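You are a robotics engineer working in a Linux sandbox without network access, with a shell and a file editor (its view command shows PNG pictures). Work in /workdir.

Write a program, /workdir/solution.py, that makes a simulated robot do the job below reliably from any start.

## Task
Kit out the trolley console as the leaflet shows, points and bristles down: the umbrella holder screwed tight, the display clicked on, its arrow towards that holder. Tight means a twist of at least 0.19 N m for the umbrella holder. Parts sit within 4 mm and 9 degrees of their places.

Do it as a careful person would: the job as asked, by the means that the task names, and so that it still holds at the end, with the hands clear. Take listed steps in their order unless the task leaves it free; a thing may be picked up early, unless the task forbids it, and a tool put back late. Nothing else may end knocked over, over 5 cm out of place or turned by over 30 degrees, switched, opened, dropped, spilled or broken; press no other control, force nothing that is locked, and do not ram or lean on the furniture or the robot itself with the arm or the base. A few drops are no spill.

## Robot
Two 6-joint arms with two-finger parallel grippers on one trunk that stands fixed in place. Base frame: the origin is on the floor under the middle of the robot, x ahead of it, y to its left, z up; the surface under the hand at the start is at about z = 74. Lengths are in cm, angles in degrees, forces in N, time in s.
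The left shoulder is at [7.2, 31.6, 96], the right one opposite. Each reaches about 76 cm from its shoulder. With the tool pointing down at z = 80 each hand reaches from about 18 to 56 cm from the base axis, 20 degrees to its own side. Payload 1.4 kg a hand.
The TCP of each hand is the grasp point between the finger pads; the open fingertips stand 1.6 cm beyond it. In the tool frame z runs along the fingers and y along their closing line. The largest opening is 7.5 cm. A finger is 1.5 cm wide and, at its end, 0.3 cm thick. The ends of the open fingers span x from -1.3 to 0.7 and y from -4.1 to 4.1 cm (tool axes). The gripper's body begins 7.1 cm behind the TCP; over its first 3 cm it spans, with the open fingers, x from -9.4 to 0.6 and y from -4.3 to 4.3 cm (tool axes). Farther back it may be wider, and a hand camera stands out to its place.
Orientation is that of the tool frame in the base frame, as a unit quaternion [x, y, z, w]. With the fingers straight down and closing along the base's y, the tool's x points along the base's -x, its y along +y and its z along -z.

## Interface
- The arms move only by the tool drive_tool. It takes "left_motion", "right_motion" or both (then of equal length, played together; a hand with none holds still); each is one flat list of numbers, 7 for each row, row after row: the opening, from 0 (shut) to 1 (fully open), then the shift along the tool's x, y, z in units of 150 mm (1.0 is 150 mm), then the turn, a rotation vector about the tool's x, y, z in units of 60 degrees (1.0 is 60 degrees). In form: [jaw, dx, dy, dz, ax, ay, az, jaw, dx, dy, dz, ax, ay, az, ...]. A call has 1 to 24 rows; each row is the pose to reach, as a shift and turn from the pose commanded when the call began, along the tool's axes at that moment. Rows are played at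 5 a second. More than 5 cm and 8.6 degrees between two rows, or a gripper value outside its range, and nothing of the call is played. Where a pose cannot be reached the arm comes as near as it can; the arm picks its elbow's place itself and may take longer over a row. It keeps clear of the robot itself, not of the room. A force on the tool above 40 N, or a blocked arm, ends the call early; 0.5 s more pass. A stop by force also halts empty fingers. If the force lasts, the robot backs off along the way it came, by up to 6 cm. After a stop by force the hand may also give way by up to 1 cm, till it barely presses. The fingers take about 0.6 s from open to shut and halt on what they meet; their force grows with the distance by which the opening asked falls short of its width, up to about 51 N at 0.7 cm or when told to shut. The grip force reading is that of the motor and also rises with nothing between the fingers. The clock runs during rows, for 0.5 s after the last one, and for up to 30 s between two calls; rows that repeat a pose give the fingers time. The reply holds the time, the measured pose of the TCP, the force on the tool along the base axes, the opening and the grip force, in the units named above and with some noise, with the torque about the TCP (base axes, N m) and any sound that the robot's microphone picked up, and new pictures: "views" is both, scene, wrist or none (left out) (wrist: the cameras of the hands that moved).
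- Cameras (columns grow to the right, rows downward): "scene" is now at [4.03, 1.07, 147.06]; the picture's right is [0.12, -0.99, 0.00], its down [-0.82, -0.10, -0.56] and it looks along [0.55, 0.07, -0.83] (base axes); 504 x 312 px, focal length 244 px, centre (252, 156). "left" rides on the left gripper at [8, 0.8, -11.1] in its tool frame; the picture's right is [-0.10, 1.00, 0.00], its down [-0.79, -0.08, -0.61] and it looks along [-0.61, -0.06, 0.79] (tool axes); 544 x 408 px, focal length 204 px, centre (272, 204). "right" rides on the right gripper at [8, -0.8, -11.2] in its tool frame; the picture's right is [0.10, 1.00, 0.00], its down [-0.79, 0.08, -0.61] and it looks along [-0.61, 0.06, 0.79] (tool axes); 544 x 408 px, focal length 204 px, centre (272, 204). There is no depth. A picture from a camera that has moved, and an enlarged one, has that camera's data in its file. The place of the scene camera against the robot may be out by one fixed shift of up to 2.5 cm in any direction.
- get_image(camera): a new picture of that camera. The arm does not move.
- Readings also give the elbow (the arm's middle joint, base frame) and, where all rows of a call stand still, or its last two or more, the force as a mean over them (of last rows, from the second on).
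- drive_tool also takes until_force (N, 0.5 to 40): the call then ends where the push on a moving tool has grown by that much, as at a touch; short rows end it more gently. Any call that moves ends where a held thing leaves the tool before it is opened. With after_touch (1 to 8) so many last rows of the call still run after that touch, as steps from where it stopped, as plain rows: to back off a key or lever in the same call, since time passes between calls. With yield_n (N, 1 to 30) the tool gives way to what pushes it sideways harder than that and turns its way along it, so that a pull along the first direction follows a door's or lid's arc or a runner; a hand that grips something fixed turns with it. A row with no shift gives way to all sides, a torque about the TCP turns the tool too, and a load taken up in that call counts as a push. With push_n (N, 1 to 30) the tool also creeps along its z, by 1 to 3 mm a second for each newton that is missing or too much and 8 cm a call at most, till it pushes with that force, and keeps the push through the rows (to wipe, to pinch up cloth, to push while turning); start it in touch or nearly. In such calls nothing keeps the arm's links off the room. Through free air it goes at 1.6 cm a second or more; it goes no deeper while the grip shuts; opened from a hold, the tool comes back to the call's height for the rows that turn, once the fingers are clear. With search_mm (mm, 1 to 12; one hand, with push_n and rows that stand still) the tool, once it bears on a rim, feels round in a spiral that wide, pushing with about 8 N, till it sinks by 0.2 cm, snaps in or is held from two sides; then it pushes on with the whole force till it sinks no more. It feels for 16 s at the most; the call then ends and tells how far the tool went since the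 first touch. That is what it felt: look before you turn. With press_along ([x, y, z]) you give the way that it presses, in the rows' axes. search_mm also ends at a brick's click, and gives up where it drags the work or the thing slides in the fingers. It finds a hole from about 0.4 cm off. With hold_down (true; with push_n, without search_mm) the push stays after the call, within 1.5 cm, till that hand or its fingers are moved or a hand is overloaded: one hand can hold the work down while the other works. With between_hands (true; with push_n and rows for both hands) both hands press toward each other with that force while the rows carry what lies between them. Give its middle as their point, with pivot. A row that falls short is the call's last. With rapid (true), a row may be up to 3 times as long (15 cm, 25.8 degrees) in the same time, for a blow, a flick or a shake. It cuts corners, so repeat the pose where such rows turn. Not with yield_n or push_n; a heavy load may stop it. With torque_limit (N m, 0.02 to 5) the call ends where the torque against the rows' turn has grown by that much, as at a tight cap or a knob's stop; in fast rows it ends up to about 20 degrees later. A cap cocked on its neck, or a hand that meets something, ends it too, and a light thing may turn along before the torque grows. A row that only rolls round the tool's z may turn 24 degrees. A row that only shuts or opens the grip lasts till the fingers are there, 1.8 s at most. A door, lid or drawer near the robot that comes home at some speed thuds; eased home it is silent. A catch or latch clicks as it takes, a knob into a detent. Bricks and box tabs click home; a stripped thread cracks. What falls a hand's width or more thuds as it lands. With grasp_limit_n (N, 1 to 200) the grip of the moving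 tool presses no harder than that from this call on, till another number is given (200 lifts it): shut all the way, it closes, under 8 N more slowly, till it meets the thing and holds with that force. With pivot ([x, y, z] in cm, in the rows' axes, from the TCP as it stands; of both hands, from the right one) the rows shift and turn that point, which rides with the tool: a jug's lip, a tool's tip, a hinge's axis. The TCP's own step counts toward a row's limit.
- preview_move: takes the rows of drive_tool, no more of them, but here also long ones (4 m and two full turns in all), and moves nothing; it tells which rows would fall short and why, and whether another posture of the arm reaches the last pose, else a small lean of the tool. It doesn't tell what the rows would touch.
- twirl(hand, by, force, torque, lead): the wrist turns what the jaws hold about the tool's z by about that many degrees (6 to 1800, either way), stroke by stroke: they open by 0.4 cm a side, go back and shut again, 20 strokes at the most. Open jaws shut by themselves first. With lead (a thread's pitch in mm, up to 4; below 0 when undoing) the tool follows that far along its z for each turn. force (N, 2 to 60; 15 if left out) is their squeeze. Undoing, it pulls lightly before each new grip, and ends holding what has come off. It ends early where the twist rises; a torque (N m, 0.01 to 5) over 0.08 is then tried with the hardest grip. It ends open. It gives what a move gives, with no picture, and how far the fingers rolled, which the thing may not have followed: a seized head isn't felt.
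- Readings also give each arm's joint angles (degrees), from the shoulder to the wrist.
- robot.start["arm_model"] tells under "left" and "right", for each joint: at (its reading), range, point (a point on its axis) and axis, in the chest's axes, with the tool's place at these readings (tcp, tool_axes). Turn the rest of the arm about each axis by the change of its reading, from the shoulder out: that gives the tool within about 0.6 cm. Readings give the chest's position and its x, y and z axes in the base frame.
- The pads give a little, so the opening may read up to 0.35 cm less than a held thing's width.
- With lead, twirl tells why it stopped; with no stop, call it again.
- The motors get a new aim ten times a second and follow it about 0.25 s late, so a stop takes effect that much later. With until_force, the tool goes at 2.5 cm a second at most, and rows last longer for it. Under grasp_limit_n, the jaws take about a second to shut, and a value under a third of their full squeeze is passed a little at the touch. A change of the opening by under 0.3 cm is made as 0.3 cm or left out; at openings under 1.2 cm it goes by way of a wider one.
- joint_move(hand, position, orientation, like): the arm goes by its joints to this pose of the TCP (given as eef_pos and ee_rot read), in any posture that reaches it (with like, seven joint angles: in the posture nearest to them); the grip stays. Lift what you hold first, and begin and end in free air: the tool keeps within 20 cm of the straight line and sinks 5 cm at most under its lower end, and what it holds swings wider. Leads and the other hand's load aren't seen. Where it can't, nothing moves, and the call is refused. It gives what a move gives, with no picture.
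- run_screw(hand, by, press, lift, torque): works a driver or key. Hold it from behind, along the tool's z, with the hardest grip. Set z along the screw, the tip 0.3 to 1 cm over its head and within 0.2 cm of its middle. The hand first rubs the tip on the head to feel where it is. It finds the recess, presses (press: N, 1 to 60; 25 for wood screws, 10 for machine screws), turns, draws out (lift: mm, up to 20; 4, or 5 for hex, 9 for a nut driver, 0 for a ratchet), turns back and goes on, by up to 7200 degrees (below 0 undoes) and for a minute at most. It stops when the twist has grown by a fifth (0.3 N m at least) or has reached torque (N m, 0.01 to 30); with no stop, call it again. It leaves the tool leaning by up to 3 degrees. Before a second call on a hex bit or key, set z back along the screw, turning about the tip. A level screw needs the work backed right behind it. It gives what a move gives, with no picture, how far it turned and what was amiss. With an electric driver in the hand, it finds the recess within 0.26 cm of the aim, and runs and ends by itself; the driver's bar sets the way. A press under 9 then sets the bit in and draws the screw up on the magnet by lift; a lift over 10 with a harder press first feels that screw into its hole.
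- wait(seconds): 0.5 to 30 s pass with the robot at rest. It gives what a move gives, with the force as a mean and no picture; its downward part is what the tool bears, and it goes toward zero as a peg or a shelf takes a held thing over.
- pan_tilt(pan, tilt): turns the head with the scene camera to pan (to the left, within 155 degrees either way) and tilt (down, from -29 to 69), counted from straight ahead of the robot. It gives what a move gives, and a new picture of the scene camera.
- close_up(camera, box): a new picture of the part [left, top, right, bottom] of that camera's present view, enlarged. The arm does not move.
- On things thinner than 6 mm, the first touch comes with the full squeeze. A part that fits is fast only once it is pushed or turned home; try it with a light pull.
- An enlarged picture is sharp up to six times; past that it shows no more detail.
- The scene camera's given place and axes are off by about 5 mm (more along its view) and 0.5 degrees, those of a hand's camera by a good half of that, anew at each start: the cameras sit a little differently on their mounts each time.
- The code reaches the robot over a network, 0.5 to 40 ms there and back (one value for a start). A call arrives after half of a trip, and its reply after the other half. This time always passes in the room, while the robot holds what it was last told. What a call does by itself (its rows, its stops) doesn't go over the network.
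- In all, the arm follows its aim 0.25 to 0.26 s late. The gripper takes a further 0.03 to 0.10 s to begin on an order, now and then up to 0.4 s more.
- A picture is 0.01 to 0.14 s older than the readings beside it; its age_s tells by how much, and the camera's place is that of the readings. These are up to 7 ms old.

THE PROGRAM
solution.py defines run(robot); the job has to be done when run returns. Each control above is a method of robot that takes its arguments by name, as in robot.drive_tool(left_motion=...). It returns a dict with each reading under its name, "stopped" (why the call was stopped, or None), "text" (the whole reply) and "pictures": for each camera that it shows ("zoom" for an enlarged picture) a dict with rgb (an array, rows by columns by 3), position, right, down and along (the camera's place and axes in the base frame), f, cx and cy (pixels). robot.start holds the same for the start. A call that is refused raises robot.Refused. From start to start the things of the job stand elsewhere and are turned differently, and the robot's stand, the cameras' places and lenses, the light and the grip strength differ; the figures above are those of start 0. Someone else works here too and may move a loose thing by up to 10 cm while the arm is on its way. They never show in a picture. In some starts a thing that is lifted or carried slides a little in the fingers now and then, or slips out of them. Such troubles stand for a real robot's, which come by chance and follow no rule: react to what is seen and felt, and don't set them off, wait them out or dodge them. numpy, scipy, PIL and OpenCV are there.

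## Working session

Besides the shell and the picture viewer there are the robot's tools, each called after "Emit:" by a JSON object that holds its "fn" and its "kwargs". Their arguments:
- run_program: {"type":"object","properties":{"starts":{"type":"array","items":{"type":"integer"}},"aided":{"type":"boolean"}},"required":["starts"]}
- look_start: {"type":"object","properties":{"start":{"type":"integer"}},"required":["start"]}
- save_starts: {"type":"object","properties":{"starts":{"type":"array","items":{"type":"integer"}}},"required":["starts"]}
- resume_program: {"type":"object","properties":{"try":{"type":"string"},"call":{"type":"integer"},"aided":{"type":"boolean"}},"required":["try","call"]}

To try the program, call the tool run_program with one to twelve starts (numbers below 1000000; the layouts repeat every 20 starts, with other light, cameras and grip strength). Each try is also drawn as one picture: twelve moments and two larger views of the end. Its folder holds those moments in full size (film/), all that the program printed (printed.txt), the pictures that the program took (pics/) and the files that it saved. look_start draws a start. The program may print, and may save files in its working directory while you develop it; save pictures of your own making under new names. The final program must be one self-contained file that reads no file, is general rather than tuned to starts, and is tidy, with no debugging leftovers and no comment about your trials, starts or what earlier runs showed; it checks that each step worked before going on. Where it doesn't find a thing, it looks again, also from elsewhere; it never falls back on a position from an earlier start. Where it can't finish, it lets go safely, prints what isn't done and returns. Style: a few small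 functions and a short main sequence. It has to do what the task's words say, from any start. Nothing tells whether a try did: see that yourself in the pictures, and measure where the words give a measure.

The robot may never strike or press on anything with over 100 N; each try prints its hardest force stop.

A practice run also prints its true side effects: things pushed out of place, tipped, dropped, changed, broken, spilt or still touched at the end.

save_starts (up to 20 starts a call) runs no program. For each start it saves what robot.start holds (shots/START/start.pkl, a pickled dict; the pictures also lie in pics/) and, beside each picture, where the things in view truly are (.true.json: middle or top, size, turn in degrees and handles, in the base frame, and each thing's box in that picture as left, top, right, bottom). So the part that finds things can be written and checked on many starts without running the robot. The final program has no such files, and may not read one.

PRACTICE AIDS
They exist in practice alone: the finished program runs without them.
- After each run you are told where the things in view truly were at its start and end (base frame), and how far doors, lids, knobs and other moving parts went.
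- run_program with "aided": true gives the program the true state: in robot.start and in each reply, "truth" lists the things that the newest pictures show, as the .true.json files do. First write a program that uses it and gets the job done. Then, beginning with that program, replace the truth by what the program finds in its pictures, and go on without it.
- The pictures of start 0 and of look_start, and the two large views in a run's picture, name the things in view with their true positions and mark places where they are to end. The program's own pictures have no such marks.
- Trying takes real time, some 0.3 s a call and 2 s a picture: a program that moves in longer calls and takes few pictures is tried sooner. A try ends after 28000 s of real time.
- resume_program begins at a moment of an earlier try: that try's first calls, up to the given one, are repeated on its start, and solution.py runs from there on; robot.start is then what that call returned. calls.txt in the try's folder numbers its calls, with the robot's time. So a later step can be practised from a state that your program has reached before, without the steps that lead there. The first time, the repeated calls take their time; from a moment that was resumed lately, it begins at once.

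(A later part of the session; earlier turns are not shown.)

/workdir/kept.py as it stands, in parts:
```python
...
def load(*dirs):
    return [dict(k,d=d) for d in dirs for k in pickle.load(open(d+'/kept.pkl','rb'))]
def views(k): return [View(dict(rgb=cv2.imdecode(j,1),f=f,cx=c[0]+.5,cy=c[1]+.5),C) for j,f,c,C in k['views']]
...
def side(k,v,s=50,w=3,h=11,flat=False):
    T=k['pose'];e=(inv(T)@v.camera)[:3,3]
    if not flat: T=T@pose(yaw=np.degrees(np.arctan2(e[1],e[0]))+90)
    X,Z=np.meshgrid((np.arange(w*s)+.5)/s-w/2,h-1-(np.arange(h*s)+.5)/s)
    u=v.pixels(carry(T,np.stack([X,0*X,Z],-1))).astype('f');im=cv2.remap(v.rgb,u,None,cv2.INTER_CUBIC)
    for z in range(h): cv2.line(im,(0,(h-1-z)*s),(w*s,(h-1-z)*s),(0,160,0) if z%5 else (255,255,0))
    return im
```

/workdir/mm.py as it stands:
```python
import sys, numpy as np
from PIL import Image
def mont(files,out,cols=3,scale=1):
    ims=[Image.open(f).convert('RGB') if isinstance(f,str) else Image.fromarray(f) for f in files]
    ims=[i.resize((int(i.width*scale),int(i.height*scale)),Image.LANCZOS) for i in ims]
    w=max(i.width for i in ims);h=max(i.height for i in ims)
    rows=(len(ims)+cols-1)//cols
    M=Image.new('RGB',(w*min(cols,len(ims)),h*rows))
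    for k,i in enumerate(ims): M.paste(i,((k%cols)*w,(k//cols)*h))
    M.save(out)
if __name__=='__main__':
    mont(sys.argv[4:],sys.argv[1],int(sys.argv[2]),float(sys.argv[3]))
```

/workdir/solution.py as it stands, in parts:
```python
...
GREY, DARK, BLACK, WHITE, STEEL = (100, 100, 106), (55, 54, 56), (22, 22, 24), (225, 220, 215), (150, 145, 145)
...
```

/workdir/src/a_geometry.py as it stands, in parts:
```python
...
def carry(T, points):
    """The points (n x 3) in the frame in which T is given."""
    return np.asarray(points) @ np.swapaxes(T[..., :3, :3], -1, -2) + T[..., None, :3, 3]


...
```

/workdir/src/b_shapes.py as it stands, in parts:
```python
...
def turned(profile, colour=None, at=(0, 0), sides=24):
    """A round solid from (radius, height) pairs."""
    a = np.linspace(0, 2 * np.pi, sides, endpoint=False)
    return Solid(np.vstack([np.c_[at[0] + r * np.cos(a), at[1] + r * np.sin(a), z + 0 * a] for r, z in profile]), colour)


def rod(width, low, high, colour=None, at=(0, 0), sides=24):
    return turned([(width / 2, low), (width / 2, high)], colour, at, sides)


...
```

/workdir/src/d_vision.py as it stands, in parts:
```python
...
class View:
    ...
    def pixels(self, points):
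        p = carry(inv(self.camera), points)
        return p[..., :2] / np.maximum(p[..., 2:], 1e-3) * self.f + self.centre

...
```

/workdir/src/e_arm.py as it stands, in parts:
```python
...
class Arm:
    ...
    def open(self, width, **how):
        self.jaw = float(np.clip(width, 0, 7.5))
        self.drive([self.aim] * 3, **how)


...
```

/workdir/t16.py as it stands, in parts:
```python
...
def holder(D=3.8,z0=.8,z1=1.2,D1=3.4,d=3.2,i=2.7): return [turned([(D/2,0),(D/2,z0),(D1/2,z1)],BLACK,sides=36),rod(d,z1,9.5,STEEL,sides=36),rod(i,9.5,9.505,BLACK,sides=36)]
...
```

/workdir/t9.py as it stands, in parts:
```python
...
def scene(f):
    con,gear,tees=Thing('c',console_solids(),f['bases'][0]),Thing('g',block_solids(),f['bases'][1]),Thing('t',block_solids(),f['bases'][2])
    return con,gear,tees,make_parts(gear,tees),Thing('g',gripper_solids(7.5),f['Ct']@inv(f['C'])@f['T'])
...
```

```bash
cd /workdir && cat src/g_plan.py src/h_steps.py
```

```text
# ---------------------------------------------------------------- choosing grips and ways

PAD = pose([-0.15, 0, 0.75])
LEANS = np.array([0, 8, 15, 22, 30, 38, 46, 55, 65])
LIFT = 3.5


def clearance(things, points, most):
    """The least distance from the things, up to `most`, for each set of points (sets x points x 3)."""
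    flat = points.reshape(-1, 3)
    distance = np.full(len(flat), float(most))
    low = np.flatnonzero(flat[:, 2] < TABLE + 25)
    x, y, z = flat[low].T.copy()
    for thing in things:
        corners = carry(thing.pose, np.vstack([solid.points for solid in thing.solids]))
        start, end = corners.min(0) - most, corners.max(0) + most
        near = low[(z < end[2]) & (x > start[0]) & (x < end[0]) & (y > start[1]) & (y < end[1])]
        own = carry(inv(thing.pose), flat[near])
        for solid in thing.solids:
            if len(near) and np.ptp(solid.points[:, 2]) > 0.1:
                distance[near] = np.minimum(distance[near], solid.distance(own, most))
    return distance.reshape(points.shape[:-1]).min(-1)


def merit(bench, arm, tools, opening, spared, lift=LIFT):
    """How well each tool pose keeps off the joints' ends and off other things; below zero it will not do."""
    slack = np.minimum(arm.angles(tools)[1], arm.angles(shifted(tools, lift * UP))[1])
    value, able = np.minimum(slack - 2, -1.0), slack > 2
    points = carry(tools[able], gripper_points(opening, 0.5))
    room = clearance([t for t in [*bench.parts, bench.leaflet] if t not in spared], points, 1.5)
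    floor = np.minimum(clearance([b for b in bench.bases if b not in spared], points, 1), points[..., 2].min(-1) - TABLE)
    value[able] = np.where((room > 0.2) & (floor > 0), 10 + np.minimum(slack[able], 12) / 2 + 8 * np.sqrt(abs(room)), -1)
    return value


def sight(bench, arm, tools, point, part):
    """From 0 to 1, how freely the hand's camera sees a point from each tool pose."""
    rays = np.linspace((tools @ arm.mount)[..., :3, 3], point, 50, axis=-2)
    return np.maximum(clearance([p for p in bench.parts if p is not part], rays, 1), 0)


def grips(part):
    """Tool poses in the part's frame: headings x leans."""
    return tool_pose(part.height * UP, np.array(part.headings)[:, None], LEANS) @ inv(PAD)


def seat_for(bench, part):
    """Where the part is let go: at its place, or as much higher as keeps the fingers off the deck."""
    return shifted(bench.console.pose @ part.place, max(DECK + 1.3 - part.place[2, 3] - part.height, 0) * UP)


def placing_merit(bench, arm, part, tools):
    mouth = carry(bench.console.pose, [[*part.place[:2, 3], DECK]])[0]
    value = merit(bench, arm, tools, part.width + 0.8, [part])
    return value + 5 * (value > 0) * sight(bench, arm, tools, mouth, part)


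def choose_grip(bench, arm, part):
    """The best grip that serves both where the part is and where it goes, and its merit."""
    options = grips(part)
    taking = merit(bench, arm, part.pose @ options, part.width + 1.8, [part])
    placing = placing_merit(bench, arm, part, seat_for(bench, part) @ options)
    if part.round:
        placing = placing.max(0)
    worst = np.minimum(taking, placing)
    value = np.where(worst > 0, 20 + (taking + placing) / 2 - abs(LEANS - 10) / 5, worst)
    best = np.unravel_index(value.argmax(), value.shape)
    say(part.name, "heading", part.headings[best[0]], "lean", LEANS[best[1]], "merit", value[best])  #D
    return options[best], value[best]


def route(bench, arm, goal):
    """Joint readings along a smooth way to a tool pose that keeps the hand and its load clear."""
    load = [arm.held] if arm.held else []
    points = np.vstack([gripper_points(round(arm.opening), 1.2)] + [carry(part.local, part.points) for part in load])
    things = [t for t in [*bench.bases, *bench.parts, bench.leaflet] if t not in load]
    ends, rng = np.array([arm.aim, goal]), np.random.default_rng(0)
    best = np.inf, None, None
    for width in (1, 3, 5, 8):
        out = unit((ends[:, :3, 3] - SHOULDER[arm.side]) * FLAT)
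        rise = rng.uniform(0, 1, (16, 1, 1)) * 0.6 + rng.uniform(0, 0.4, (16, 2, 1))
        tilts = Rotation.from_rotvec((np.cross(out, UP) * rise * rng.uniform(0.2, 1, (16, 2, 1))).reshape(-1, 3))
        vias = shifted(ends, 24 * rise * UP + width * (rng.standard_normal((16, 2, 3)) - out / 2))
        vias[..., :3, :3] = tilts.as_matrix().reshape(16, 2, 3, 3) @ ends[:, :3, :3]
        knots = np.tile(arm.angles(ends)[0][[0, 0, 1, 1]], (16, 1, 1))
        knots[:, 1:3] = np.clip(arm.angles(vias)[0], JOINT_RANGE[:, 0] + 2, JOINT_RANGE[:, 1] - 2)
        tools = arm.frames(curve(knots, 28))[-1]
        swept = carry(tools, points)
        room = np.minimum(clearance(things, swept, 3.5), swept[..., 2].min(-1) - TABLE)
        steps = norm(np.gradient(tools[..., :3, 3], axis=1))
        cost = (steps * (1 + (3.5 - room) ** 3)).sum(1) + 100 * np.maximum(room[0, [0, -1]].min() - room.min(1), 0)
        k = cost.argmin()
        best = min(best, (cost[k], knots[k], room[k]), key=lambda b: b[0])
        if best[2][7:-7].min() > 2.5 and best[2].min() > best[2][[0, -1]].min() - 0.2:
            break
    say("route", width, best[0], best[2][::3])  #D
    if best[2].min() < min(0.3, best[2][0] - 0.1):
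        raise Trouble("there is no free way for the hand")
    return curve(best[1], 400)


def curve(knots, count):
    t = (1 - np.cos(np.linspace(0, np.pi, count))) / 2
    return np.c_[(1 - t) ** 3, 3 * t * (1 - t) ** 2, 3 * t ** 2 * (1 - t), t ** 3] @ knots


def travel(bench, arm, goal):
    arm.sweep(route(bench, arm, goal))


# ---------------------------------------------------------------- bringing the work within reach

def ease(arm, part, poses):
    """For each pose of a part, how easily the arm reaches it there with the hand near upright."""
    options = grips(part)[::3 if part.round else 1, :6].reshape(-1, 4, 4)
    slack = arm.angles(shifted(poses, LIFT * UP)[:, None] @ options)[1].reshape(len(poses), -1, 6)
    return np.minimum(slack, 22 - LEANS[:6] / 2).max((1, 2))


def table_room(bench, base, poses):
    """For each pose of a base, its distance from the other bases and how far it keeps behind the table's edge."""
    rim = carry(poses, surface(base.solids[1:2], 1.5) * FLAT + UP)
    others = [t for t in [*bench.bases, bench.leaflet, *bench.parts] if t is not base and t.parent is None]
    return clearance(others, rim, 2), rim[..., 0].min(1) - bench.table_edge


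def console_path(bench):
    """Poses through which to slide the console to where both arms reach all its places."""
    start = bench.console.pose
    grid = np.mgrid[-30:7:1.5, -15:15.1:1.5, -240:241:7.5]
    x, y, yaw = grid.reshape(3, -1)
    poses = pose(start[:3, 3] + np.c_[x, y, 0 * x], yaw_of(start) + yaw)
    poses = poses
    free = poses[:, 0, 3] > bench.table_edge + 8
    room, inside = np.full((2, len(x)), -9.0)
    room[free], inside[free] = table_room(bench, bench.console, poses[free])
    toll = 1 + 2 * (2 - room) ** 2 + np.maximum(-inside, 0) + 1000 * ((room < -0.7) | (inside < -4))
    index = np.arange(len(x)).reshape(grid.shape[1:])
    pairs = np.hstack([[index[1:-1, 1:-1, 1:-1].ravel(), np.roll(index, np.array(way) - 1, (0, 1, 2))[1:-1, 1:-1, 1:-1].ravel()]
                       for way in np.ndindex(3, 3, 3)])
    lengths = norm(np.diff(np.c_[x, y, yaw / 6][pairs], axis=0)[0]) * toll[pairs[1]]
    here = norm(np.c_[x, y, yaw]).argmin()
    cost, before = dijkstra(csr_matrix((lengths, pairs), (len(x),) * 2), indices=here, return_predecessors=True)
    goals = np.flatnonzero((cost < 1500) & (room > 0.5) & (inside > 0) & (inside < 10))
    eases = np.array([ease(bench.arm_for(p), p, poses[goals] @ p.place) for p in bench.parts[:2] + bench.parts[5:14]])
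    nodes = [goals[(eases.min(0) + eases.mean(0) + room[goals] - cost[goals] / 100).argmax()]]
    say("console goal", poses[nodes[0], :2, 3], yaw_of(poses[nodes[0]]), cost[nodes[0]], eases[:, list(goals).index(nodes[0])].round())  #D
    while nodes[-1] != here:
        nodes.append(before[nodes[-1]])
    say("room", room[nodes].min(), inside[nodes].min(), len(nodes))  #D
    return poses[nodes[::-1]]


# where the console's walls can be pinched: the place, the heading of the closing line's normal, and the wall's thickness
PINCHES = [((0.5, 6.48), 0, 4.6), ((-10.2, 2.7), 0, 1.0), ((-10.2, -2.7), 0, 1.0)] + [((-12.96, y), 90, 1.1) for y in (-5.4, 0, 5.4)]


def choose_pinch(bench, path):
    """The arm and the grip that take the console farthest along the path."""
    found = []
    for arm in bench.arms:
        for at, heading, width in PINCHES:
            options = (tool_pose([*at, DECK - 0.4 - width / 12], [[heading], [heading + 180]], LEANS[1:7]) @ inv(PAD)).reshape(-1, 4, 4)
            able = merit(bench, arm, path @ options[:, None], width + 1.6, [bench.console], 3) > 0
            for grip, count in zip(options, np.cumprod(able, 1).sum(1)):
                found.append(((count - 1) * (2 + width) - abs(grip[2, 0] - 0.35) - abs(at[1]) / 10, arm, grip, width, count))
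    return max(found, key=lambda f: f[0])[1:]


# ---------------------------------------------------------------- getting ready

def rest(bench, arm):
    if gap_between(arm.aim, arm.rest_pose)[0] > 5:
        travel(bench, arm, arm.rest_pose)


def calibrate(bench, arm):
    """Learn where the hand's camera sits, from the fingers in its picture, and how the arm's readings err."""
    inward = -1 if arm is bench.left else 1
    views = []
    for y, heading, lean in ((0, -20, 15), (15, 60, 25)):
        goal = tool_pose(SHOULDER[arm.side] + [34, y * inward, 1], heading * inward, lean)
        arm.sweep(curve(arm.angles(np.array([arm.aim, arm.aim, goal, goal]))[0], 400))
        views.append(bench.look(arm))
    for view in views:
        view.camera = arm.pose @ arm.mount
    fit = Fit(views, [arm.hand], [], view.camera, spread([0.3, 0.3, 0.55], 0.3))
    keep("fingers", fit)  #D
    arm.mount = inv(fit.motion @ arm.pose) @ view.camera
    arm.doubt[6:9, 6:9] += 0.3 * np.eye(3)
    bench.look(arm)
    rest(bench, arm)


def refind(bench, base):
    """Look where a base stands now."""
    if bench.follow(base, bench.from_above(base.pose[:3, 3] + 3 * UP), 1.5, 5) < 0.55:
        bench.search(base, bench.from_above())


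def reach(bench, arm, thing, grip, opening, over):
    """Bring the open fingers down round a thing, looking on the way."""
    arm.jaw = opening
    travel(bench, arm, shifted(thing.pose @ grip, over * UP))
    bench.look(arm)
    arm.move(shifted(thing.pose @ grip, (over - 0.5) * UP))
    arm.move(thing.pose @ grip, speed=4)
    for _ in range(4):
        bench.look(arm, bench.group(thing.parent or thing))
        say(" reach", step_between(thing.pose @ grip, arm.pose) * [1, 1, 1, 57, 57, 57], arm.force)  #D
        if gap_between(arm.pose, thing.pose @ grip)[0] < 0.15:
            break
        arm.nudge(thing.pose @ grip)


def drag(bench, arm, base, path):
    """Slide a gripped base through poses; the soft arm is told to go as much farther as it lags."""
    grip = inv(base.pose) @ arm.pose
    for goal in [*path[1:], path[-1], path[-1]]:
        arm.nudge(goal @ grip, speed=5)
        base.pose = upright(arm.pose @ inv(grip), TABLE)
        say(" drag", step_between(goal, arm.pose @ inv(grip)) * [1, 1, 1, 57, 57, 57], gap_between(arm.pose, arm.aim), arm.force, arm.moment, arm.opening, arm.reply["stopped"])  #D
        if gap_between(arm.pose, arm.aim)[0] > 7:
            break
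    arm.move(base.pose @ grip)


def bring_console_near(bench):
    for _ in range(6):
        path = console_path(bench)
        if len(path) < 3:
            return
        arm, grip, width, count = choose_pinch(bench, path)
        say("pinch", arm.side, width, count, len(path))  #D
        reach(bench, arm, bench.console, grip, width + 1.8, 4)
        arm.open(0)
        drag(bench, arm, bench.console, path[:count])
        arm.open(width + 1.5)
        arm.move(shifted(arm.aim, 3 * UP))
        rest(bench, arm)
        before = bench.console.pose  #D
        for base in bench.bases:
            refind(bench, base)
        say("console", bench.console.pose[:2, 3], yaw_of(bench.console.pose), gap_between(before, bench.console.pose))  #D


# ---------------------------------------------------------------- taking and placing

def pick(bench, arm, part):
    grip, value = choose_grip(bench, arm, part)
    if value < 0:
        raise Trouble(f"the {part.name} is out of reach")
    reach(bench, arm, part, grip, part.width + 1.8, part.length - part.height + 3)
    arm.open(0)
    view = bench.look(arm, [t for t in bench.group(part.parent) if t is not part])
    say("gripped", arm.opening, arm.reply[arm.side + "_grasp_force"])  #D
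    part.attach(arm.hand)
    arm.held = part
    arm.move(shifted(arm.aim, LIFT * UP), speed=4)
    measure(bench, arm, part, bench.group(part.block), 1)
    say("lifted", arm.opening, arm.force, arm.pose[:3, 3] - arm.aim[:3, 3])  #D


def measure(bench, arm, part, ground, loose):
    """See by two cameras where the hand is and how the part sits in it."""
    close = bench.look(arm, ground, bench.from_hand(arm, carry(part.pose, [UP])[0], 8))
    above = bench.from_above(part.middle, 10)
    fit = Fit([above], ground, bench.besides(ground), part.pose, spread(0.2, 0.3))
    above.camera = inv(fit.motion) @ above.camera
    doubt = spread(loose * np.array([0.4, 0.15, 0.4]), loose * np.array([2, 6, 1.5]))
    fit = Fit([close, above], [part], bench.besides([part]), arm.pose @ PAD, doubt)
    keep(part.name, fit, part, bench.besides([part]))  #D
    part.pose = fit.motion @ part.pose
    return fit.seen


def aligned(part, place, spin):
    """The pose of a part at a place; a round one keeps the given spin about its axis."""
    return place @ pose(yaw=spin) if part.round else place


def hover(bench, arm, part):
    seat = seat_for(bench, part)
    spins = pose(yaw=np.arange(0, 360, 10) if part.round else [0])
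    value = placing_merit(bench, arm, part, seat @ spins @ inv(part.local))
    seat = seat @ spins[value.argmax()]
    mouth = upright(seat, TABLE + DECK)
    say("hover", value.max(), arm.angles(seat @ inv(part.local))[0])  #D
    travel(bench, arm, shifted(mouth, 2.5 * UP) @ inv(part.local))
    bench.look(arm, [bench.console])
    measure(bench, arm, part, [bench.console], 1)
    return seat


def insert(bench, arm, part):
    seat = hover(bench, arm, part)
    mouth = upright(seat, TABLE + DECK)
    for height in (1.2, 0.6, 0.3, 0.2, -0.3, -1.0):
        goal = shifted(mouth, height * UP)
        arm.nudge(goal @ inv(part.local), speed=3)
        measure(bench, arm, part, [bench.console], 0.3)
        say(" servo", height, step_between(goal, part.pose) * [1, 1, 1, 57, 57, 57], arm.pose[:3, 3] - arm.aim[:3, 3], arm.force)  #D
    arm.nudge(shifted(seat, 0.2 * UP) @ inv(part.local), speed=3)
    say(" down", step_between(seat, part.pose) * [1, 1, 1, 57, 57, 57], arm.force)  #D
    release(bench, arm, part)


def release(bench, arm, part):
    arm.open(part.width + 1.0)
    arm.held, part.parent, part.local = None, bench.console, part.place
    arm.move(shifted(arm.aim, (part.length - part.height + 2.5) * UP), speed=5)
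    close = bench.look(arm, [bench.console], bench.from_hand(arm, part.middle, 8))
    fit = Fit([close, bench.from_above(part.middle, 10)], [part], bench.besides([part]), part.pose, spread([0.1, 0.1, 0.5], 3))
    keep("seated " + part.name, fit)  #D
    part.pose = fit.motion @ part.pose
```

```bash
cd /workdir && cat src/debug.py src/exp1.py build.py lg dev.py; ls; ls runs
```

```text
import pickle, time, traceback
np.set_printoptions(precision=2,suppress=True,linewidth=200)
def say(*a): print(*[f'{x:.2f}' if isinstance(x,(float,np.floating)) else np.array(x) if isinstance(x,tuple) else x for x in a])
KEPT=[];COUNT=[0]
def overlay(fit,k):
    e=fit.edges[k];im=cv2.resize(e.view.rgb,None,fx=2,fy=2,interpolation=cv2.INTER_CUBIC)
    off,cl=e.offsets(fit.motion,2)
    for u,o,c in zip(e.view.pixels(carry(fit.motion,e.points)),off,cl):
        cv2.circle(im,tuple(np.round(((np.clip(u,-99,9999)+.5)*2-.5)*16).astype(int).tolist()),18,(0,255,0) if c>.3 and abs(o)<1 else (255,0,255),-1,cv2.LINE_AA,4)
    return im
def keep(name,fit,part=None,others=None):
    COUNT[0]+=1
    say(f'  [{COUNT[0]}]',name,fit.seen,fit.count,fit.x*[1,1,1,57,57,57])
    for k in range(len(fit.edges)): cv2.imwrite(f'f{COUNT[0]:04d}_{k}.jpg',overlay(fit,k)[...,::-1],[cv2.IMWRITE_JPEG_QUALITY,75])
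    if part is not None:
        KEPT.append(dict(n=COUNT[0],name=name,pose=fit.motion@part.pose,frame=fit.frame,others=[(t.name,t.pose,len(t.solids) and float(t.solids[3 if t.name=='hand' else 0].points[:,1].min()),float(t.solids[0].points[:,2].max())) for t in others],
            views=[(cv2.imencode('.jpg',e.view.rgb,[cv2.IMWRITE_JPEG_QUALITY,97,cv2.IMWRITE_JPEG_SAMPLING_FACTOR,cv2.IMWRITE_JPEG_SAMPLING_FACTOR_444])[1],e.view.f,e.view.centre,e.view.camera) for e in fit.edges]))
class Counted:
    def __init__(s,robot): s.r=robot;s.n=0;s.start=robot.start;s.Refused=robot.Refused;s.pics=0
    def __getattr__(s,name):
        def call(**k):
            s.n+=1;r=getattr(s.r,name)(**k);s.pics+=len(r.get('pictures') or ())
            t=[l for l in r['text'].split('\n') if l.strip() and not l.startswith(('left_','right_','chest','head','clock'))]
            if t and name not in ('get_image','close_up','pan_tilt'): say('   TEXT',s.n,' | '.join(t)[:400])
            return r
        return call
ARM='jaw errors doubt command seen_at given_mount mount read opening'.split()
def checkpoint(b,label):
    things=b.bases+b.parts+[a.hand for a in b.arms]
    st=dict(arms=[{k:getattr(a,k) for k in ARM} for a in b.arms],things=[(t.local,t.parent and things.index(t.parent),{k:v for k,v in vars(t).items() if k in ('done','origin')}) for t in things],
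       over=(b.overview.f,b.overview.centre,b.overview.camera,b.overview.rgb.shape),edge=b.table_edge,leaflet=b.leaflet.pose,n=b.robot.n,count=COUNT[0])
    pickle.dump(st,open(f'cp{b.robot.n}.pkl','wb'));say('=====',label,'call',b.robot.n,'clock',max(a.reply['clock'] for a in b.arms))
def restored(robot,st):
    pic=dict(rgb=np.zeros((408,544,3),'u1'),f=204.,cx=272,cy=204,position=[0,0,0],right=[1,0,0],down=[0,1,0],along=[0,0,1])
    robot.n=st['n'];COUNT[0]=st['count'];robot.start=dict(robot.wait(seconds=.5),pictures=dict(left=pic,right=pic))
    b=Bench(robot);things=b.bases+b.parts+[a.hand for a in b.arms]
    for t,(T,p,d) in zip(things,st['things']): t.local=T;t.parent=None if p is None else things[p];vars(t).update(d)
    for a,d in zip(b.arms,st['arms']):
        vars(a).update(d);a.take(robot.start);a.held=next((p for p in b.parts if p.parent is a.hand),None)
    f,c,C,shape=st['over'];b.overview=View(dict(rgb=np.zeros(shape,'u1'),f=f,cx=c[0]+.5,cy=c[1]+.5),C);b.height_doubt=0
    b.mark_bounds();b.table_edge=st['edge'];b.leaflet.pose=st['leaflet']
    return b
def guarded(fn):
    def run(robot):
        t=time.time();robot=Counted(robot)
        try: fn(robot)
        except Exception: print(traceback.format_exc())
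        pickle.dump(KEPT,open('kept.pkl','wb'));say('real',time.time()-t,'cpu',time.process_time(),'pics',robot.pics);print(' '*3000)
    return run
@guarded
def run(robot):
    global LEANS
    b=Bench(robot)
    for a in b.arms: a.sweep(curve(a.angles(np.array([a.aim, a.aim, a.rest_pose, a.rest_pose]))[0], 400))
    b.survey(0,56);say('edge',b.table_edge)
    for a in b.arms: calibrate(b,a)
    bring_console_near(b)
    a=b.right;LEANS=LEANS*0
    for p,top in zip(b.parts[:2],(1.3,.6)):
        checkpoint(b,p.name)
        pick(b,a,p);seat=hover(b,a,p)
        for h in (.6,.3,.2):
            a.nudge(shifted(seat,(top+h)*UP)@inv(p.local),speed=3);measure(b,a,p,[b.console],.3)
            say('servo',step_between(seat,p.pose)*[1,1,1,57,57,57],a.force)
        checkpoint(b,'above')
        for k in range(14):
            a.move(shifted(a.aim,-.2*UP));say('down',step_between(seat,p.pose)*[1,1,1,57,57,57],a.pose[2,3]-a.aim[2,3],a.force,a.moment)
            if a.force[2]>(6 if top>1 else 32): break
        measure(b,a,p,[b.console],.3);say('at',step_between(seat,p.pose)*[1,1,1,57,57,57])
        checkpoint(b,'touch')
        if top>1:
          for k in range(4):
            a.take(robot.twirl(hand='right',by=360,lead=2,torque=.3,force=30));a.command=a.read;a.jaw=a.opening
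            say('twirl',step_between(seat,p.pose)*[1,1,1,57,57,57],a.force,a.moment,a.reply['stopped'],a.reply['right_joint angles'])
            measure(b,a,p,[b.console],.5);say('at',step_between(seat,p.pose)*[1,1,1,57,57,57])
            if a.reply['stopped']: break
        else: a.move(a.pose)
        release(b,a,p)
    for o in b.arms: rest(b,o)
import glob,sys
src=''.join(open(f).read() for f in sorted(glob.glob('/workdir/src/[a-y]_*.py')))
if len(sys.argv)>1 and sys.argv[1]=='final':
    src=''.join(l for l in src.splitlines(True) if not l.rstrip().endswith('#D'))
else:
    src+=open('/workdir/src/debug.py').read()
    for f in sys.argv[1:]: src+=f'STATE=pickle.loads({open(f,"rb").read()!r})\n' if f.endswith('pkl') else open(f).read()
open('/workdir/solution.py','w').write(src);compile(src,'s','exec');print(src.count('\n'),'lines')
#!/bin/bash
# lg START [run]: compact log
d=$(ls -d /workdir/runs/${2:-*}_start$1 /workdir/runs/${2:-*}_start$1_* 2>/dev/null | sort | tail -1); sed 's/  */ /g; s/\b0\././g; s/\[ /[/g; s/ \]/]/g' $d/printed.txt | cut -c1-${W:-330}
import glob,pickle,time,collections,sys
for f in sorted(glob.glob('/workdir/src/[a-y]_*.py')): exec(compile(open(f).read(),f,'exec'))
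from mm import mont
exec(open('/workdir/src/debug.py').read())
np.set_printoptions(precision=2,suppress=True,linewidth=170)
def draw(fit,k=0,s=2):
    e=fit.edges[k];im=cv2.resize(e.view.rgb,None,fx=s,fy=s,interpolation=cv2.INTER_CUBIC)
    off,cl=e.offsets(fit.motion,2)
    for u,o,c in zip(e.view.pixels(carry(fit.motion,e.points)),off,cl):
        cv2.circle(im,tuple(np.round(((u+.5)*s-.5)*16).astype(int)),14,(0,255,0) if c>.3 and abs(o)<1 else (255,0,255),-1,cv2.LINE_AA,4)
    return im
def read_pose(r,side):
    T=np.eye(4);T[:3,:3]=Rotation.from_quat(r[side+'_ee_rot']).as_matrix();T[:3,3]=r[side+'_eef_pos'];return T
build.py
dev.py
fits.pkl
kept.py
layouts.pkl
lg
mm.py
mont.py
o1.txt
o2.txt
pics
refine.py
runs
shots
solution.py
src
start0
t1.py
t10.py
t11.py
t12.py
t13.py
t14.py
t15.py
t16.py
t2.py
t3.py
t4.py
t5.py
t6.py
t7.py
t8.py
t9.py
002_start10
003_start0
003_start12
003_start13
003_start6
004_start13
005_start13
006_start0
006_start1
006_start2
006_start3
006_start4
006_start5
006_start6
006_start7
006_start8
006_start9
007_start7
008_start14
009_start13
010_start17
```

```bash
cd /workdir && cat t16.py kept.py refine.py mm.py; ls runs/010_start17 | head -100; ls start0/pics
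```

```text
from kept import *
def tee(long,colour,r0=.04,r=.22,z1=.85,z2=.9,z3=.45,r3=.36,z4=.1,R=.55):
    return [turned([(r0,0),(r,z1),(r,long-z2)],colour),turned([(r,long-z2),(r3,long-z3)],colour),turned([(r3,long-z3),(R,long-z4),(R,long)],colour)]
def pen(r0=.35,z0=.4,r=.56,zc=6.2,R=.66,zt=9.3,rt=.55): return [turned([(r0,0),(r,z0),(r,zc)],WHITE),turned([(R,zc),(R,zt),(rt,9.6)],BLUE)]
def pencil(r0=.03,z0=1.3,r=.35): return [turned([(r0,0),(r,z0)],(215,175,125)),rod(2*r,z0,8.9,GREEN)]
def cleaner(r0=.68,z0=1,r1=.75,z1=3.4,r2=.64,z2=5.2,r3=.88,z3=8,r4=.72): return [rod(2*r0,0,z0,WHITE),turned([(r1,z0),(r1,z1),(r2,z2)],GOLD),turned([(r2,z2),(r3,z3),(r4,9.1)],GOLD)]
def fork(l=2.2,w=.9,z=3.2,c=.25,x=.48,pl=.5,pw=.22,b=.2): return [Solid(np.vstack([slab(l,w,z,7.6-b,corner=c).points,slab(l-2*b,w-2*b,z,7.6,corner=c/2).points]),RED)]+[slab(pl,pw,0,z,STEEL,(s*x,0)) for s in (-1,1)]
def finder(l=7.2,w=3.8,z=9.8,c=.7,b=.3,x=1.6,d=2.4,pl=5.2,p0=3,p1=7.8): return [Solid(np.vstack([slab(l,w,0,z-b,corner=c).points,slab(l-2*b,w-2*b,0,z,corner=c-b/2).points]),WHITE),slab(pl,.1,p0,p1,BLACK,(0,-1.89))]+[rod(d,z,10.2,BLACK,(s*x,0)) for s in (-1,1)]
def card(l=10,w=.18,g0=9,g1=10.8,gl=9.9): return [slab(l,w,0,11,WHITE),slab(gl,.02,g0,g1,GREEN,(0,-w/2))]
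def chip(colour,d=4,t=.33,i=2.4): return [disc(d,t,2,colour),disc(i,t+.02,2,WHITE)]
def holder(D=3.8,z0=.8,z1=1.2,D1=3.4,d=3.2,i=2.7): return [turned([(D/2,0),(D/2,z0),(D1/2,z1)],BLACK,sides=36),rod(d,z1,9.5,STEEL,sides=36),rod(i,9.5,9.505,BLACK,sides=36)]
def display(w=4.4,c=.7,b=.2,s=3.4,ax=.45,a0=.75,a1=1.5): return [Solid(np.vstack([slab(w,w,0,1.67-b,corner=c).points,slab(w-2*b,w-2*b,0,1.67,corner=c-b/2).points]),BLACK),slab(s,s,1.67,1.7,SCREEN),Solid([(x,y,z) for x,y in ((-ax,a0),(ax,a0),(0,a1)) for z in (1.7,1.705)],RED)]
if __name__=='__main__':
  K=load(*sys.argv[1].split(','));ims=[]
  for n in sys.argv[2:]:
    fn=globals()[n];obs=[]
    for k in K:
        w=k['name'].split()
        if n in w:
            arg=((7.,WHITE) if 'long' in w else (5.4,PINK)) if n=='tee' else ((BLUE if 'blue' in w else RED),) if n=='chip' else ()
            obs.append(dict(views=views(k),pose=k['pose'],others=others(k),frame=inv(k['pose'])@k['frame'],doubt=spread(.15,1.5),arg=arg))
    obs=obs[::max(1,len(obs)//14)]
    print(n,end=' ');refine(fn,defaults(fn),obs,reaches=(10,6,4,3,2,2),prior=.2)
    ims+=[draw(obs[1]['fit'],0)[200:,350:750],draw(obs[1]['fit'],-1)[:616,330:680]]
  mont([np.hstack(ims[i:i+2]) for i in range(0,len(ims),2)],'pics/a.png',3,.8)
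from refine import *
import inspect
defaults=lambda fn:{k:v.default for k,v in inspect.signature(fn).parameters.items() if v.default is not inspect._empty}
PARTS={p.name:p for p in make_parts(None,None)}
SOL={n:p.solids for n,p in PARTS.items()};SOL.update({'console':console_solids(),'gear block':block_solids(),'tee block':block_solids()})
def load(*dirs):
    return [dict(k,d=d) for d in dirs for k in pickle.load(open(d+'/kept.pkl','rb'))]
def views(k): return [View(dict(rgb=cv2.imdecode(j,1),f=f,cx=c[0]+.5,cy=c[1]+.5),C) for j,f,c,C in k['views']]
def others(k): return [Thing(n,gripper_solids(round(2*y+.05,1)) if n=='hand' else [rod(8,-3,z,sides=8)] if n=='limb' else SOL[n],T) for n,T,y,z in k['others']]
def side(k,v,s=50,w=3,h=11,flat=False):
    T=k['pose'];e=(inv(T)@v.camera)[:3,3]
    if not flat: T=T@pose(yaw=np.degrees(np.arctan2(e[1],e[0]))+90)
    X,Z=np.meshgrid((np.arange(w*s)+.5)/s-w/2,h-1-(np.arange(h*s)+.5)/s)
    u=v.pixels(carry(T,np.stack([X,0*X,Z],-1))).astype('f');im=cv2.remap(v.rgb,u,None,cv2.INTER_CUBIC)
    for z in range(h): cv2.line(im,(0,(h-1-z)*s),(w*s,(h-1-z)*s),(0,160,0) if z%5 else (255,255,0))
    return im
from dev import *
def sd(view,T,solids,idx,u):
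    out=np.zeros(len(u))
    for k in set(idx):
        h=ConvexHull(view.pixels(carry(T,solids[k].points)),qhull_options='QJ').equations
        out[idx==k]=(u[idx==k]@h[:,:2].T+h[:,2]).max(1)
    return out
def refine(shape,p0,obs,reaches=(6,4,3,2,2),prior=.3):
    """obs: dicts views, pose, others, doubt, frame(optional, local), arg"""
    names=list(p0);p=np.array([p0[n] for n in names],float);start=p.copy()
    mk=lambda p,a: shape(*a,**dict(zip(names,p)))
    for it,reach in enumerate(reaches):
        N=np.eye(len(p))/prior**2;g=-(p-start)/prior**2;seen=[];cache={}
        for o in obs:
            a=o.get('arg',())
            if a not in cache: cache[a]=(mk(p,a),[mk(p+.01*e,a) for e in np.eye(len(p))])
            S,Sd=cache[a]
            frame=o['pose']@o.get('frame',np.eye(4))
            if it==0 or 'fit' not in o: f=o['fit']=Fit(o['views'],[Thing('x',S,o['pose'])],o['others'],frame,o['doubt'])
            else:
                f=o['fit'];f.edges=f.edges_at(o['views'],[Thing('x',S,o['pose'])],o['others'],3.)
                if f.edges: f.x,f.seen,f.doubt=f.settle(f.x,3)
            seen.append(f.seen)
            if not f.edges: continue
            T=f.motion@o['pose'];ids=[id(s) for s in S];A=[];B=[];r=[];w=[]
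            for e in f.edges:
                off,cl=e.offsets(f.motion,reach);u=e.view.pixels(carry(f.motion,e.points));idx=np.array([ids.index(i) for i in e.solid])
                d0=sd(e.view,T,S,idx,u)
                A.append(np.stack([-(sd(e.view,T,s,idx,u)-d0)/.01 for s in Sd],1));B.append(e.leverage(f.motion,f.frame@step(f.x)));r.append(off);w.append(cl/(1+(off/(reach/2))**2)**2/8)
            A,B,r,w=map(np.concatenate,(A,B,r,w))
            BB=inv(B.T*w@B+f.trust);AB=A.T*w@B
            N+=A.T*w@A-AB@BB@AB.T;g+=A.T*w@r-AB@BB@(B.T*w@r-f.trust@f.x)
        if it<len(reaches)-1: p=p+1.2*np.linalg.solve(N,g)
        print(round(np.mean(seen),3),end=' ')
    print(', '.join(f'{n}={v:.3f}' for n,v in zip(names,p)));print('sd',np.sqrt(np.diag(inv(N))))
    return dict(zip(names,p))
import sys, numpy as np
from PIL import Image
def mont(files,out,cols=3,scale=1):
    ims=[Image.open(f).convert('RGB') if isinstance(f,str) else Image.fromarray(f) for f in files]
    ims=[i.resize((int(i.width*scale),int(i.height*scale)),Image.LANCZOS) for i in ims]
    w=max(i.width for i in ims);h=max(i.height for i in ims)
    rows=(len(ims)+cols-1)//cols
    M=Image.new('RGB',(w*min(cols,len(ims)),h*rows))
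    for k,i in enumerate(ims): M.paste(i,((k%cols)*w,(k//cols)*h))
    M.save(out)
if __name__=='__main__':
    mont(sys.argv[4:],sys.argv[1],int(sys.argv[2]),float(sys.argv[3]))
calls.txt
cp56.pkl
cp82.pkl
cp89.pkl
cp96.pkl
f0001_0.jpg
f0002_0.jpg
f0003_0.jpg
f0003_1.jpg
f0004_0.jpg
f0005_0.jpg
f0006_0.jpg
f0007_0.jpg
f0007_1.jpg
f0008_0.jpg
f0009_0.jpg
f0010_0.jpg
f0011_0.jpg
f0012_0.jpg
f0013_0.jpg
f0014_0.jpg
f0015_0.jpg
f0016_0.jpg
f0017_0.jpg
f0017_1.jpg
f0018_0.jpg
f0019_0.jpg
f0020_0.jpg
f0020_1.jpg
f0021_0.jpg
f0022_0.jpg
f0022_1.jpg
f0023_0.jpg
f0024_0.jpg
f0024_1.jpg
f0025_0.jpg
f0026_0.jpg
f0026_1.jpg
f0027_0.jpg
f0028_0.jpg
f0028_1.jpg
f0029_0.jpg
f0030_0.jpg
f0030_1.jpg
f0031_0.jpg
f0032_0.jpg
f0032_1.jpg
film
film.png
kept.pkl
pics
printed.txt
solution.py
000_left.json
000_left.png
000_right.json
000_right.png
000_scene.json
000_scene.png
```

View /workdir/start0/pics/000_scene.png

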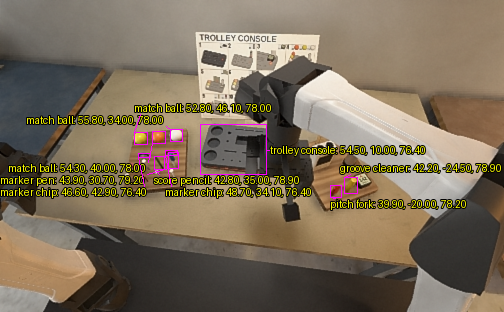

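```bash
cd /workdir && python3 t16.py runs/010_start17 holder | grep -v ^sd; ./lg 17 | grep -v -E '\] look|route|joints allow' | cut -c1-220 | tail -60; python3 mm.py pics/b.png 2 0.7 runs/010_start17/f0017_0.jpg runs/010_start17/f0017_1.jpg runs/010_start17/f0028_0.jpg runs/010_start17/f0028_1.jpg
```

```text
holder 0.448 0.488 0.515 0.522 0.52 0.521 D=3.863, z0=0.887, z1=1.364, D1=3.400, d=3.360, i=2.878
 drag [.77 .18 -.16 .67 -1.82 -.26] [1.71 5.8] [-3.4 4.8 .3] [.01 -.29 .66] 4.64 None
 drag [-.37 .49 .08 1.05 .74 -.76] [1.68 5.11] [7.8 -2.7 -.2] [.11 -.03 .4] 4.63 None
 drag [-1.01 .02 -.04 .29 1.67 -1.33] [1.14 3.52] [.7 .1 -.1] [.29 -.24 .22] 4.62 None
 drag [-1.36 -.23 -.01 -.29 2.96 1.26] [1.05 4.22] [-7.6 5.2 2.2] [.45 -.43 .46] 4.62 None
 drag [-.21 .06 -.03 -.38 .7 .61] [1.29 4.84] [8.3 -3.9 1.7] [.46 -.02 .68] 4.62 None
 drag [.65 -.17 -.14 -.23 -1.54 -1.89] [.76 2.63] [1.9 -1.6 .6] [.11 -.48 .39] 4.62 None
 drag [.53 .25 -.07 .38 -1.47 -.62] [1. 2.53] [9.1 -6.1 -6.8] [-.11 -.28 .29] 4.62 None
 drag [.17 .12 .02 .39 -.3 -.13] [1.13 2.88] [10. -5.7 -4.9] [-.31 -.08 .28] 4.62 None
 drag [-.04 .12 -.13 .14 .09 .23] [1.23 3.07] [4.9 -3.4 -6.4] [.05 -.42 .21] 4.62 None
 drag [-.27 -.03 -.09 .22 .39 -1.11] [1.17 2.78] [7. -5.5 -7.] [-.17 -.53 .21] 4.62 None
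 drag [-.58 -.35 .11 -.38 1.02 -.67] [.83 2.33] [-2.4 3.5 -5.8] [.01 -.48 .06] 4.62 None
 drag [-.19 -.23 -.01 -.72 .67 -.41] [.75 1.99] [-7.7 8.4 -4.4] [-.17 -.5 -.03] 4.62 None
 drag [-.14 -.21 -.02 -.43 .19 .03] [.73 1.79] [2.7 -1.6 -6.9] [.15 -.39 -.02] 4.62 None
console [34.61 -3.13] -96.65 [.38 .39]
console goal [34.61 -4.63] -96.65 1.50 [22. 22. 20. 22. 19. 22. 19. 22. 22. 22. 20.]
room 1.26 .75 2
===== umbrella holder call 56 clock 110.80
umbrella holder heading 0 lean 0 merit 46.30
 reach [.1 .02 -.11 -.01 .6 -.02] [-.4 -.5 .9]
 reach [-. -.01 .09 .06 .13 -.09] [2.3 -1.5 .1]
gripped 3.31 55.30
 [17] umbrella holder .50 448 [.23 -.04 -.28 .47 -1.83 -.05]
lifted 3.31 [-.5 .2 -2.1] [.08 -.04 -.13]
hover 30.80 [18.97 21.91 106.18 49.76 -.83 97.08]
 [20] umbrella holder .43 437 [.04 .01 -.05 .18 -.35 -.02]
 [22] umbrella holder .42 437 [.02 .01 -.02 .04 .15 .]
servo [.1 -.02 1.94 -.29 -.36 .1] [2.1 1.1 .3]
 [24] umbrella holder .44 440 [. . -.01 -.06 -.18 .]
servo [-.11 -.05 1.42 .19 -.14 .08] [3.5 .9 -.6]
 [26] umbrella holder .45 440 [. . -.01 -.06 -.03 .]
servo [-.06 -. 1.5 .17 -.11 .05] [-4.6 -1.4 -2.]
===== above call 82 clock 133.20
down [-.06 -.07 1.41 .1 -.17 .12] .03 [-.7 1. .5] [-.01 .03 .]
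down [-.07 -.08 1.18 .01 -.24 .05] .00 [1. .5 .2] [-.04 -.01 .01]
down [-.03 -.09 1.04 -.15 -.21 .05] .07 [-.5 .6 .7] [-.08 .03 -.03]
down [-.11 -.14 .93 -.23 -.13 -.2] .16 [-1.6 -.2 2.8] [-.06 .24 .03]
down [-.15 -.17 .89 -.3 -.04 -.19] .32 [1. -.4 7.2] [-.26 .14 .]
 [28] umbrella holder .45 434 [-. -. -.01 .16 -2.08 -.01]
at [-.07 .02 .97 -.35 -2.04 .34]
===== touch call 89 clock 137.30
 TEXT 90 fingers rolled: 25.0 | strokes: 3 | stopped: the arm has no room for the strokes
twirl [-.1 -.06 .91 -1.08 -2.53 -6.9] [2.8 -.3 1.3] [-.08 -.08 .05] the arm has no room for the strokes [19.3, 19.9, .0, 107.3, 50.5, 88.4, 105.2]
 [30] umbrella holder .43 431 [-.01 . -.11 -.08 .43 -.]
at [-.05 -.01 .91 -.7 -2.14 -6.96]
 [32] seated umbrella holder .40 412 [.08 -.02 .19 -.06 .37 -.29]
===== display call 96 clock 168.50
display heading 90 lean 0 merit -1.00
Traceback (most recent call last):
 File "solution.py", line 1166, in run
 try: fn(robot)
 ~~^^^^^^^
 File "solution.py", line 1181, in run
 pick(b,a,p);seat=hover(b,a,p)
 ~~~~^^^^^^^
 File "solution.py", line 1056, in pick
 raise Trouble(f"the {part.name} is out of reach")
<run_path>.Trouble: the display is out of reach

real 145.74 cpu 18.32 pics 37
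 
```

View /workdir/pics/b.png

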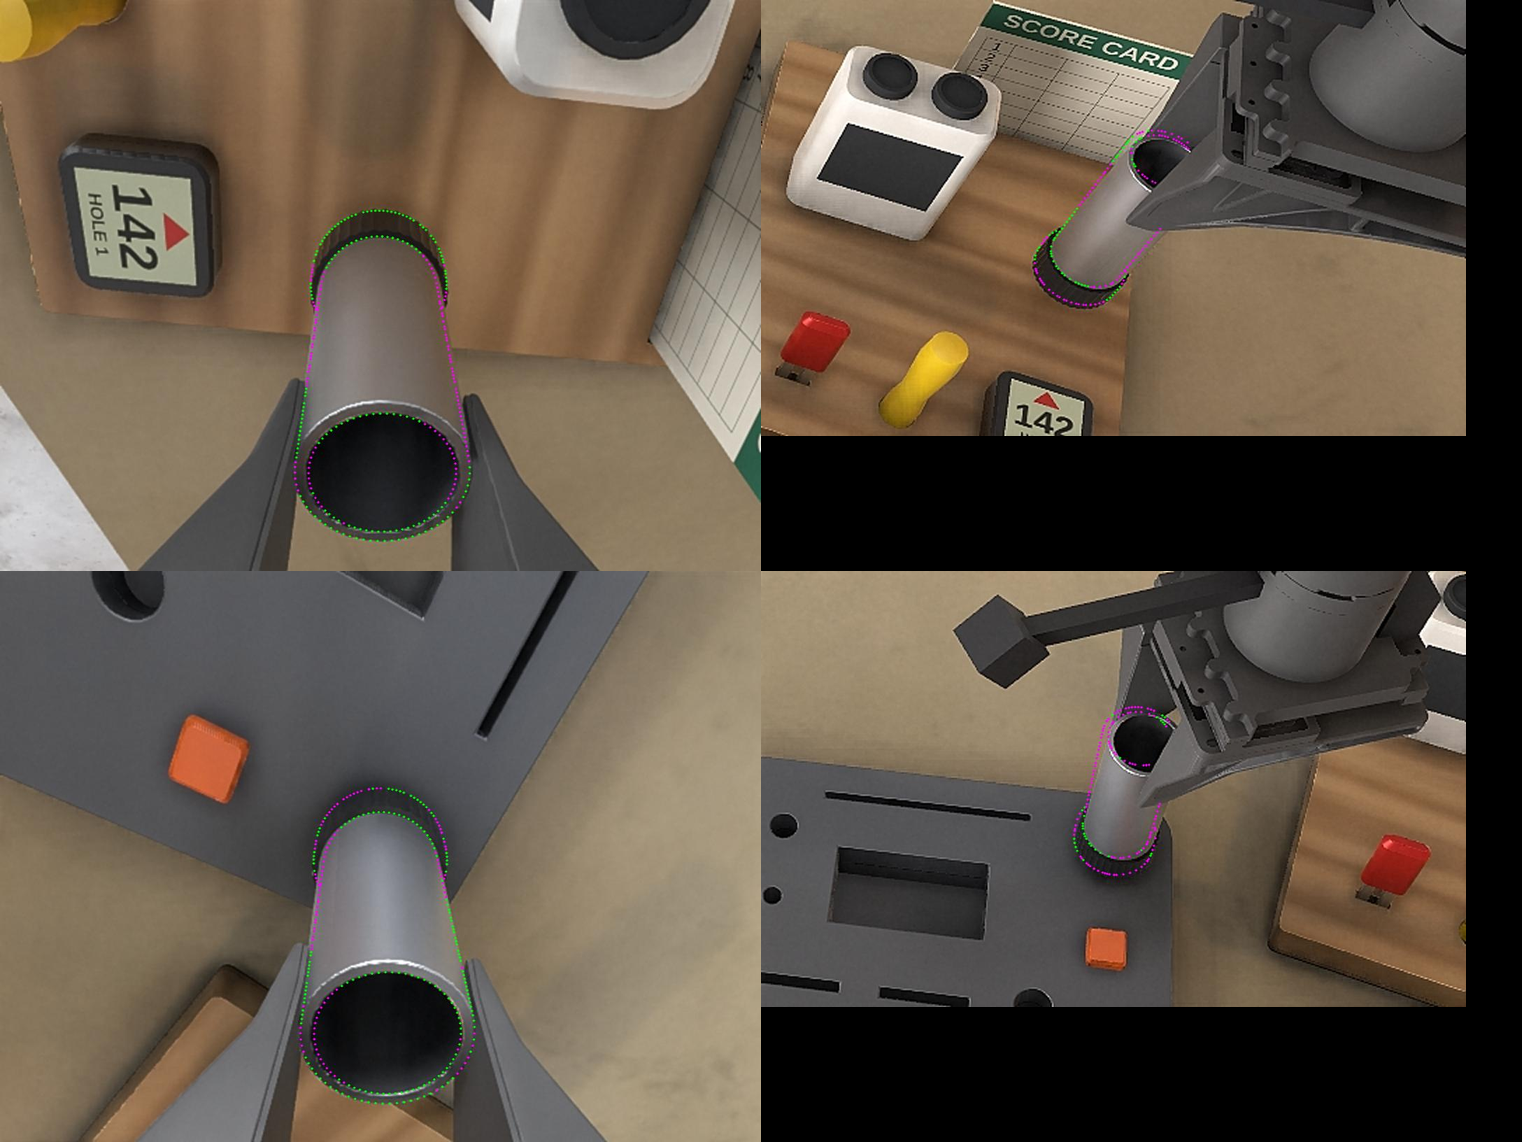

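```bash
cd /workdir && python3 - <<'E'
import re
s=open('t16.py').read()
s=re.sub(r'def holder\(.*\n',"def holder(D=3.8,z0=.9,z1=1.36,D1=3.6,d=3.38,i=2.9,L=9.2): return [turned([(D/2,0),(D/2,z0),(D1/2,z1)],BLACK,sides=36),rod(d,z1,L,STEEL,sides=36),rod(i,L,L+.005,BLACK,sides=36)]\n",s)
s=s.replace("reaches=(10,6,4,3,2,2)","reaches=(10,8,6,5,4,3,3,2,2,2)")
open('t16.py','w').write(s)
E
python3 t16.py runs/010_start17 holder; python3 - <<'E'
import json,glob
for f in glob.glob('/workdir/shots/17/pics/*.true.json')+glob.glob('/workdir/shots/13/pics/*scene.true.json'):
    d=json.load(open(f))
    for t in (d if isinstance(d,list) else d.get('things',d)):
        s=json.dumps(t)
        if 'holder' in s or 'display' in s: print(f[-30:],s)
E
```

```text
holder 0.524 0.535 0.54 0.539 0.535 0.535 0.537 0.535 0.534 0.536 D=3.844, z0=0.950, z1=1.240, D1=3.600, d=3.390, i=2.950, L=9.247
sd [0.03 0.14 0.06 0.2  0.01 0.02 0.06]
ts/13/pics/000_scene.true.json {"name": "distance display", "centre": [39.8, -39.2, 77.2], "size": [4.4, 4.4, 1.7], "yaw": -76.0, "tilt": 0, "foot_top_z": [76.4, 78.1], "box": [325, 166, 339, 179]}
ts/13/pics/000_scene.true.json {"name": "umbrella holder", "centre": [46.9, -37.4, 81.1], "size": [3.8, 3.8, 9.5], "yaw": -76.0, "tilt": 0, "foot_top_z": [76.4, 85.9], "box": [316, 143, 332, 164]}
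```

View /workdir/pics/a.png

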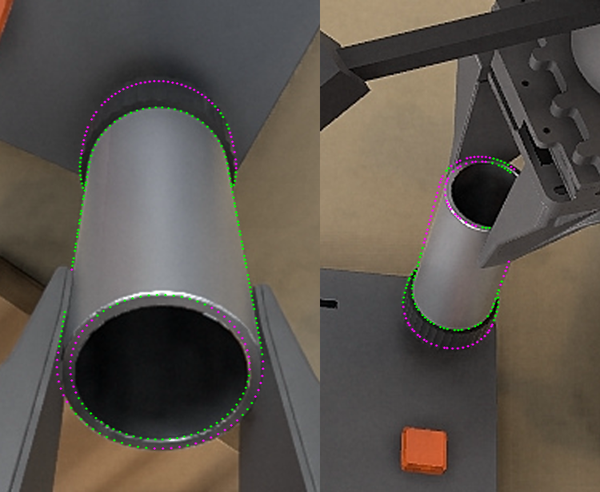

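```bash
cd /workdir && cat > t17.py <<'E'
from kept import *
K=load('runs/010_start17')
ims=[]
for k in (K[0],K[1]):
    v=views(k)
    ims.append(side(k,v[1],s=70,w=5,h=13))
    u=v[1].pixels(carry(k['pose'],[[0,0,4.7]]))[0].astype(int)
    ims.append(cv2.resize(v[1].rgb[max(u[1]-90,0):u[1]+90,u[0]-60:u[0]+60],None,fx=5,fy=5,interpolation=cv2.INTER_CUBIC))
ims=[(255*(i/255.)**.6).astype('u1') for i in ims]
mont(ims,'pics/a.png',4,.7)
E
python3 t17.py
```

```text
(no output)
```

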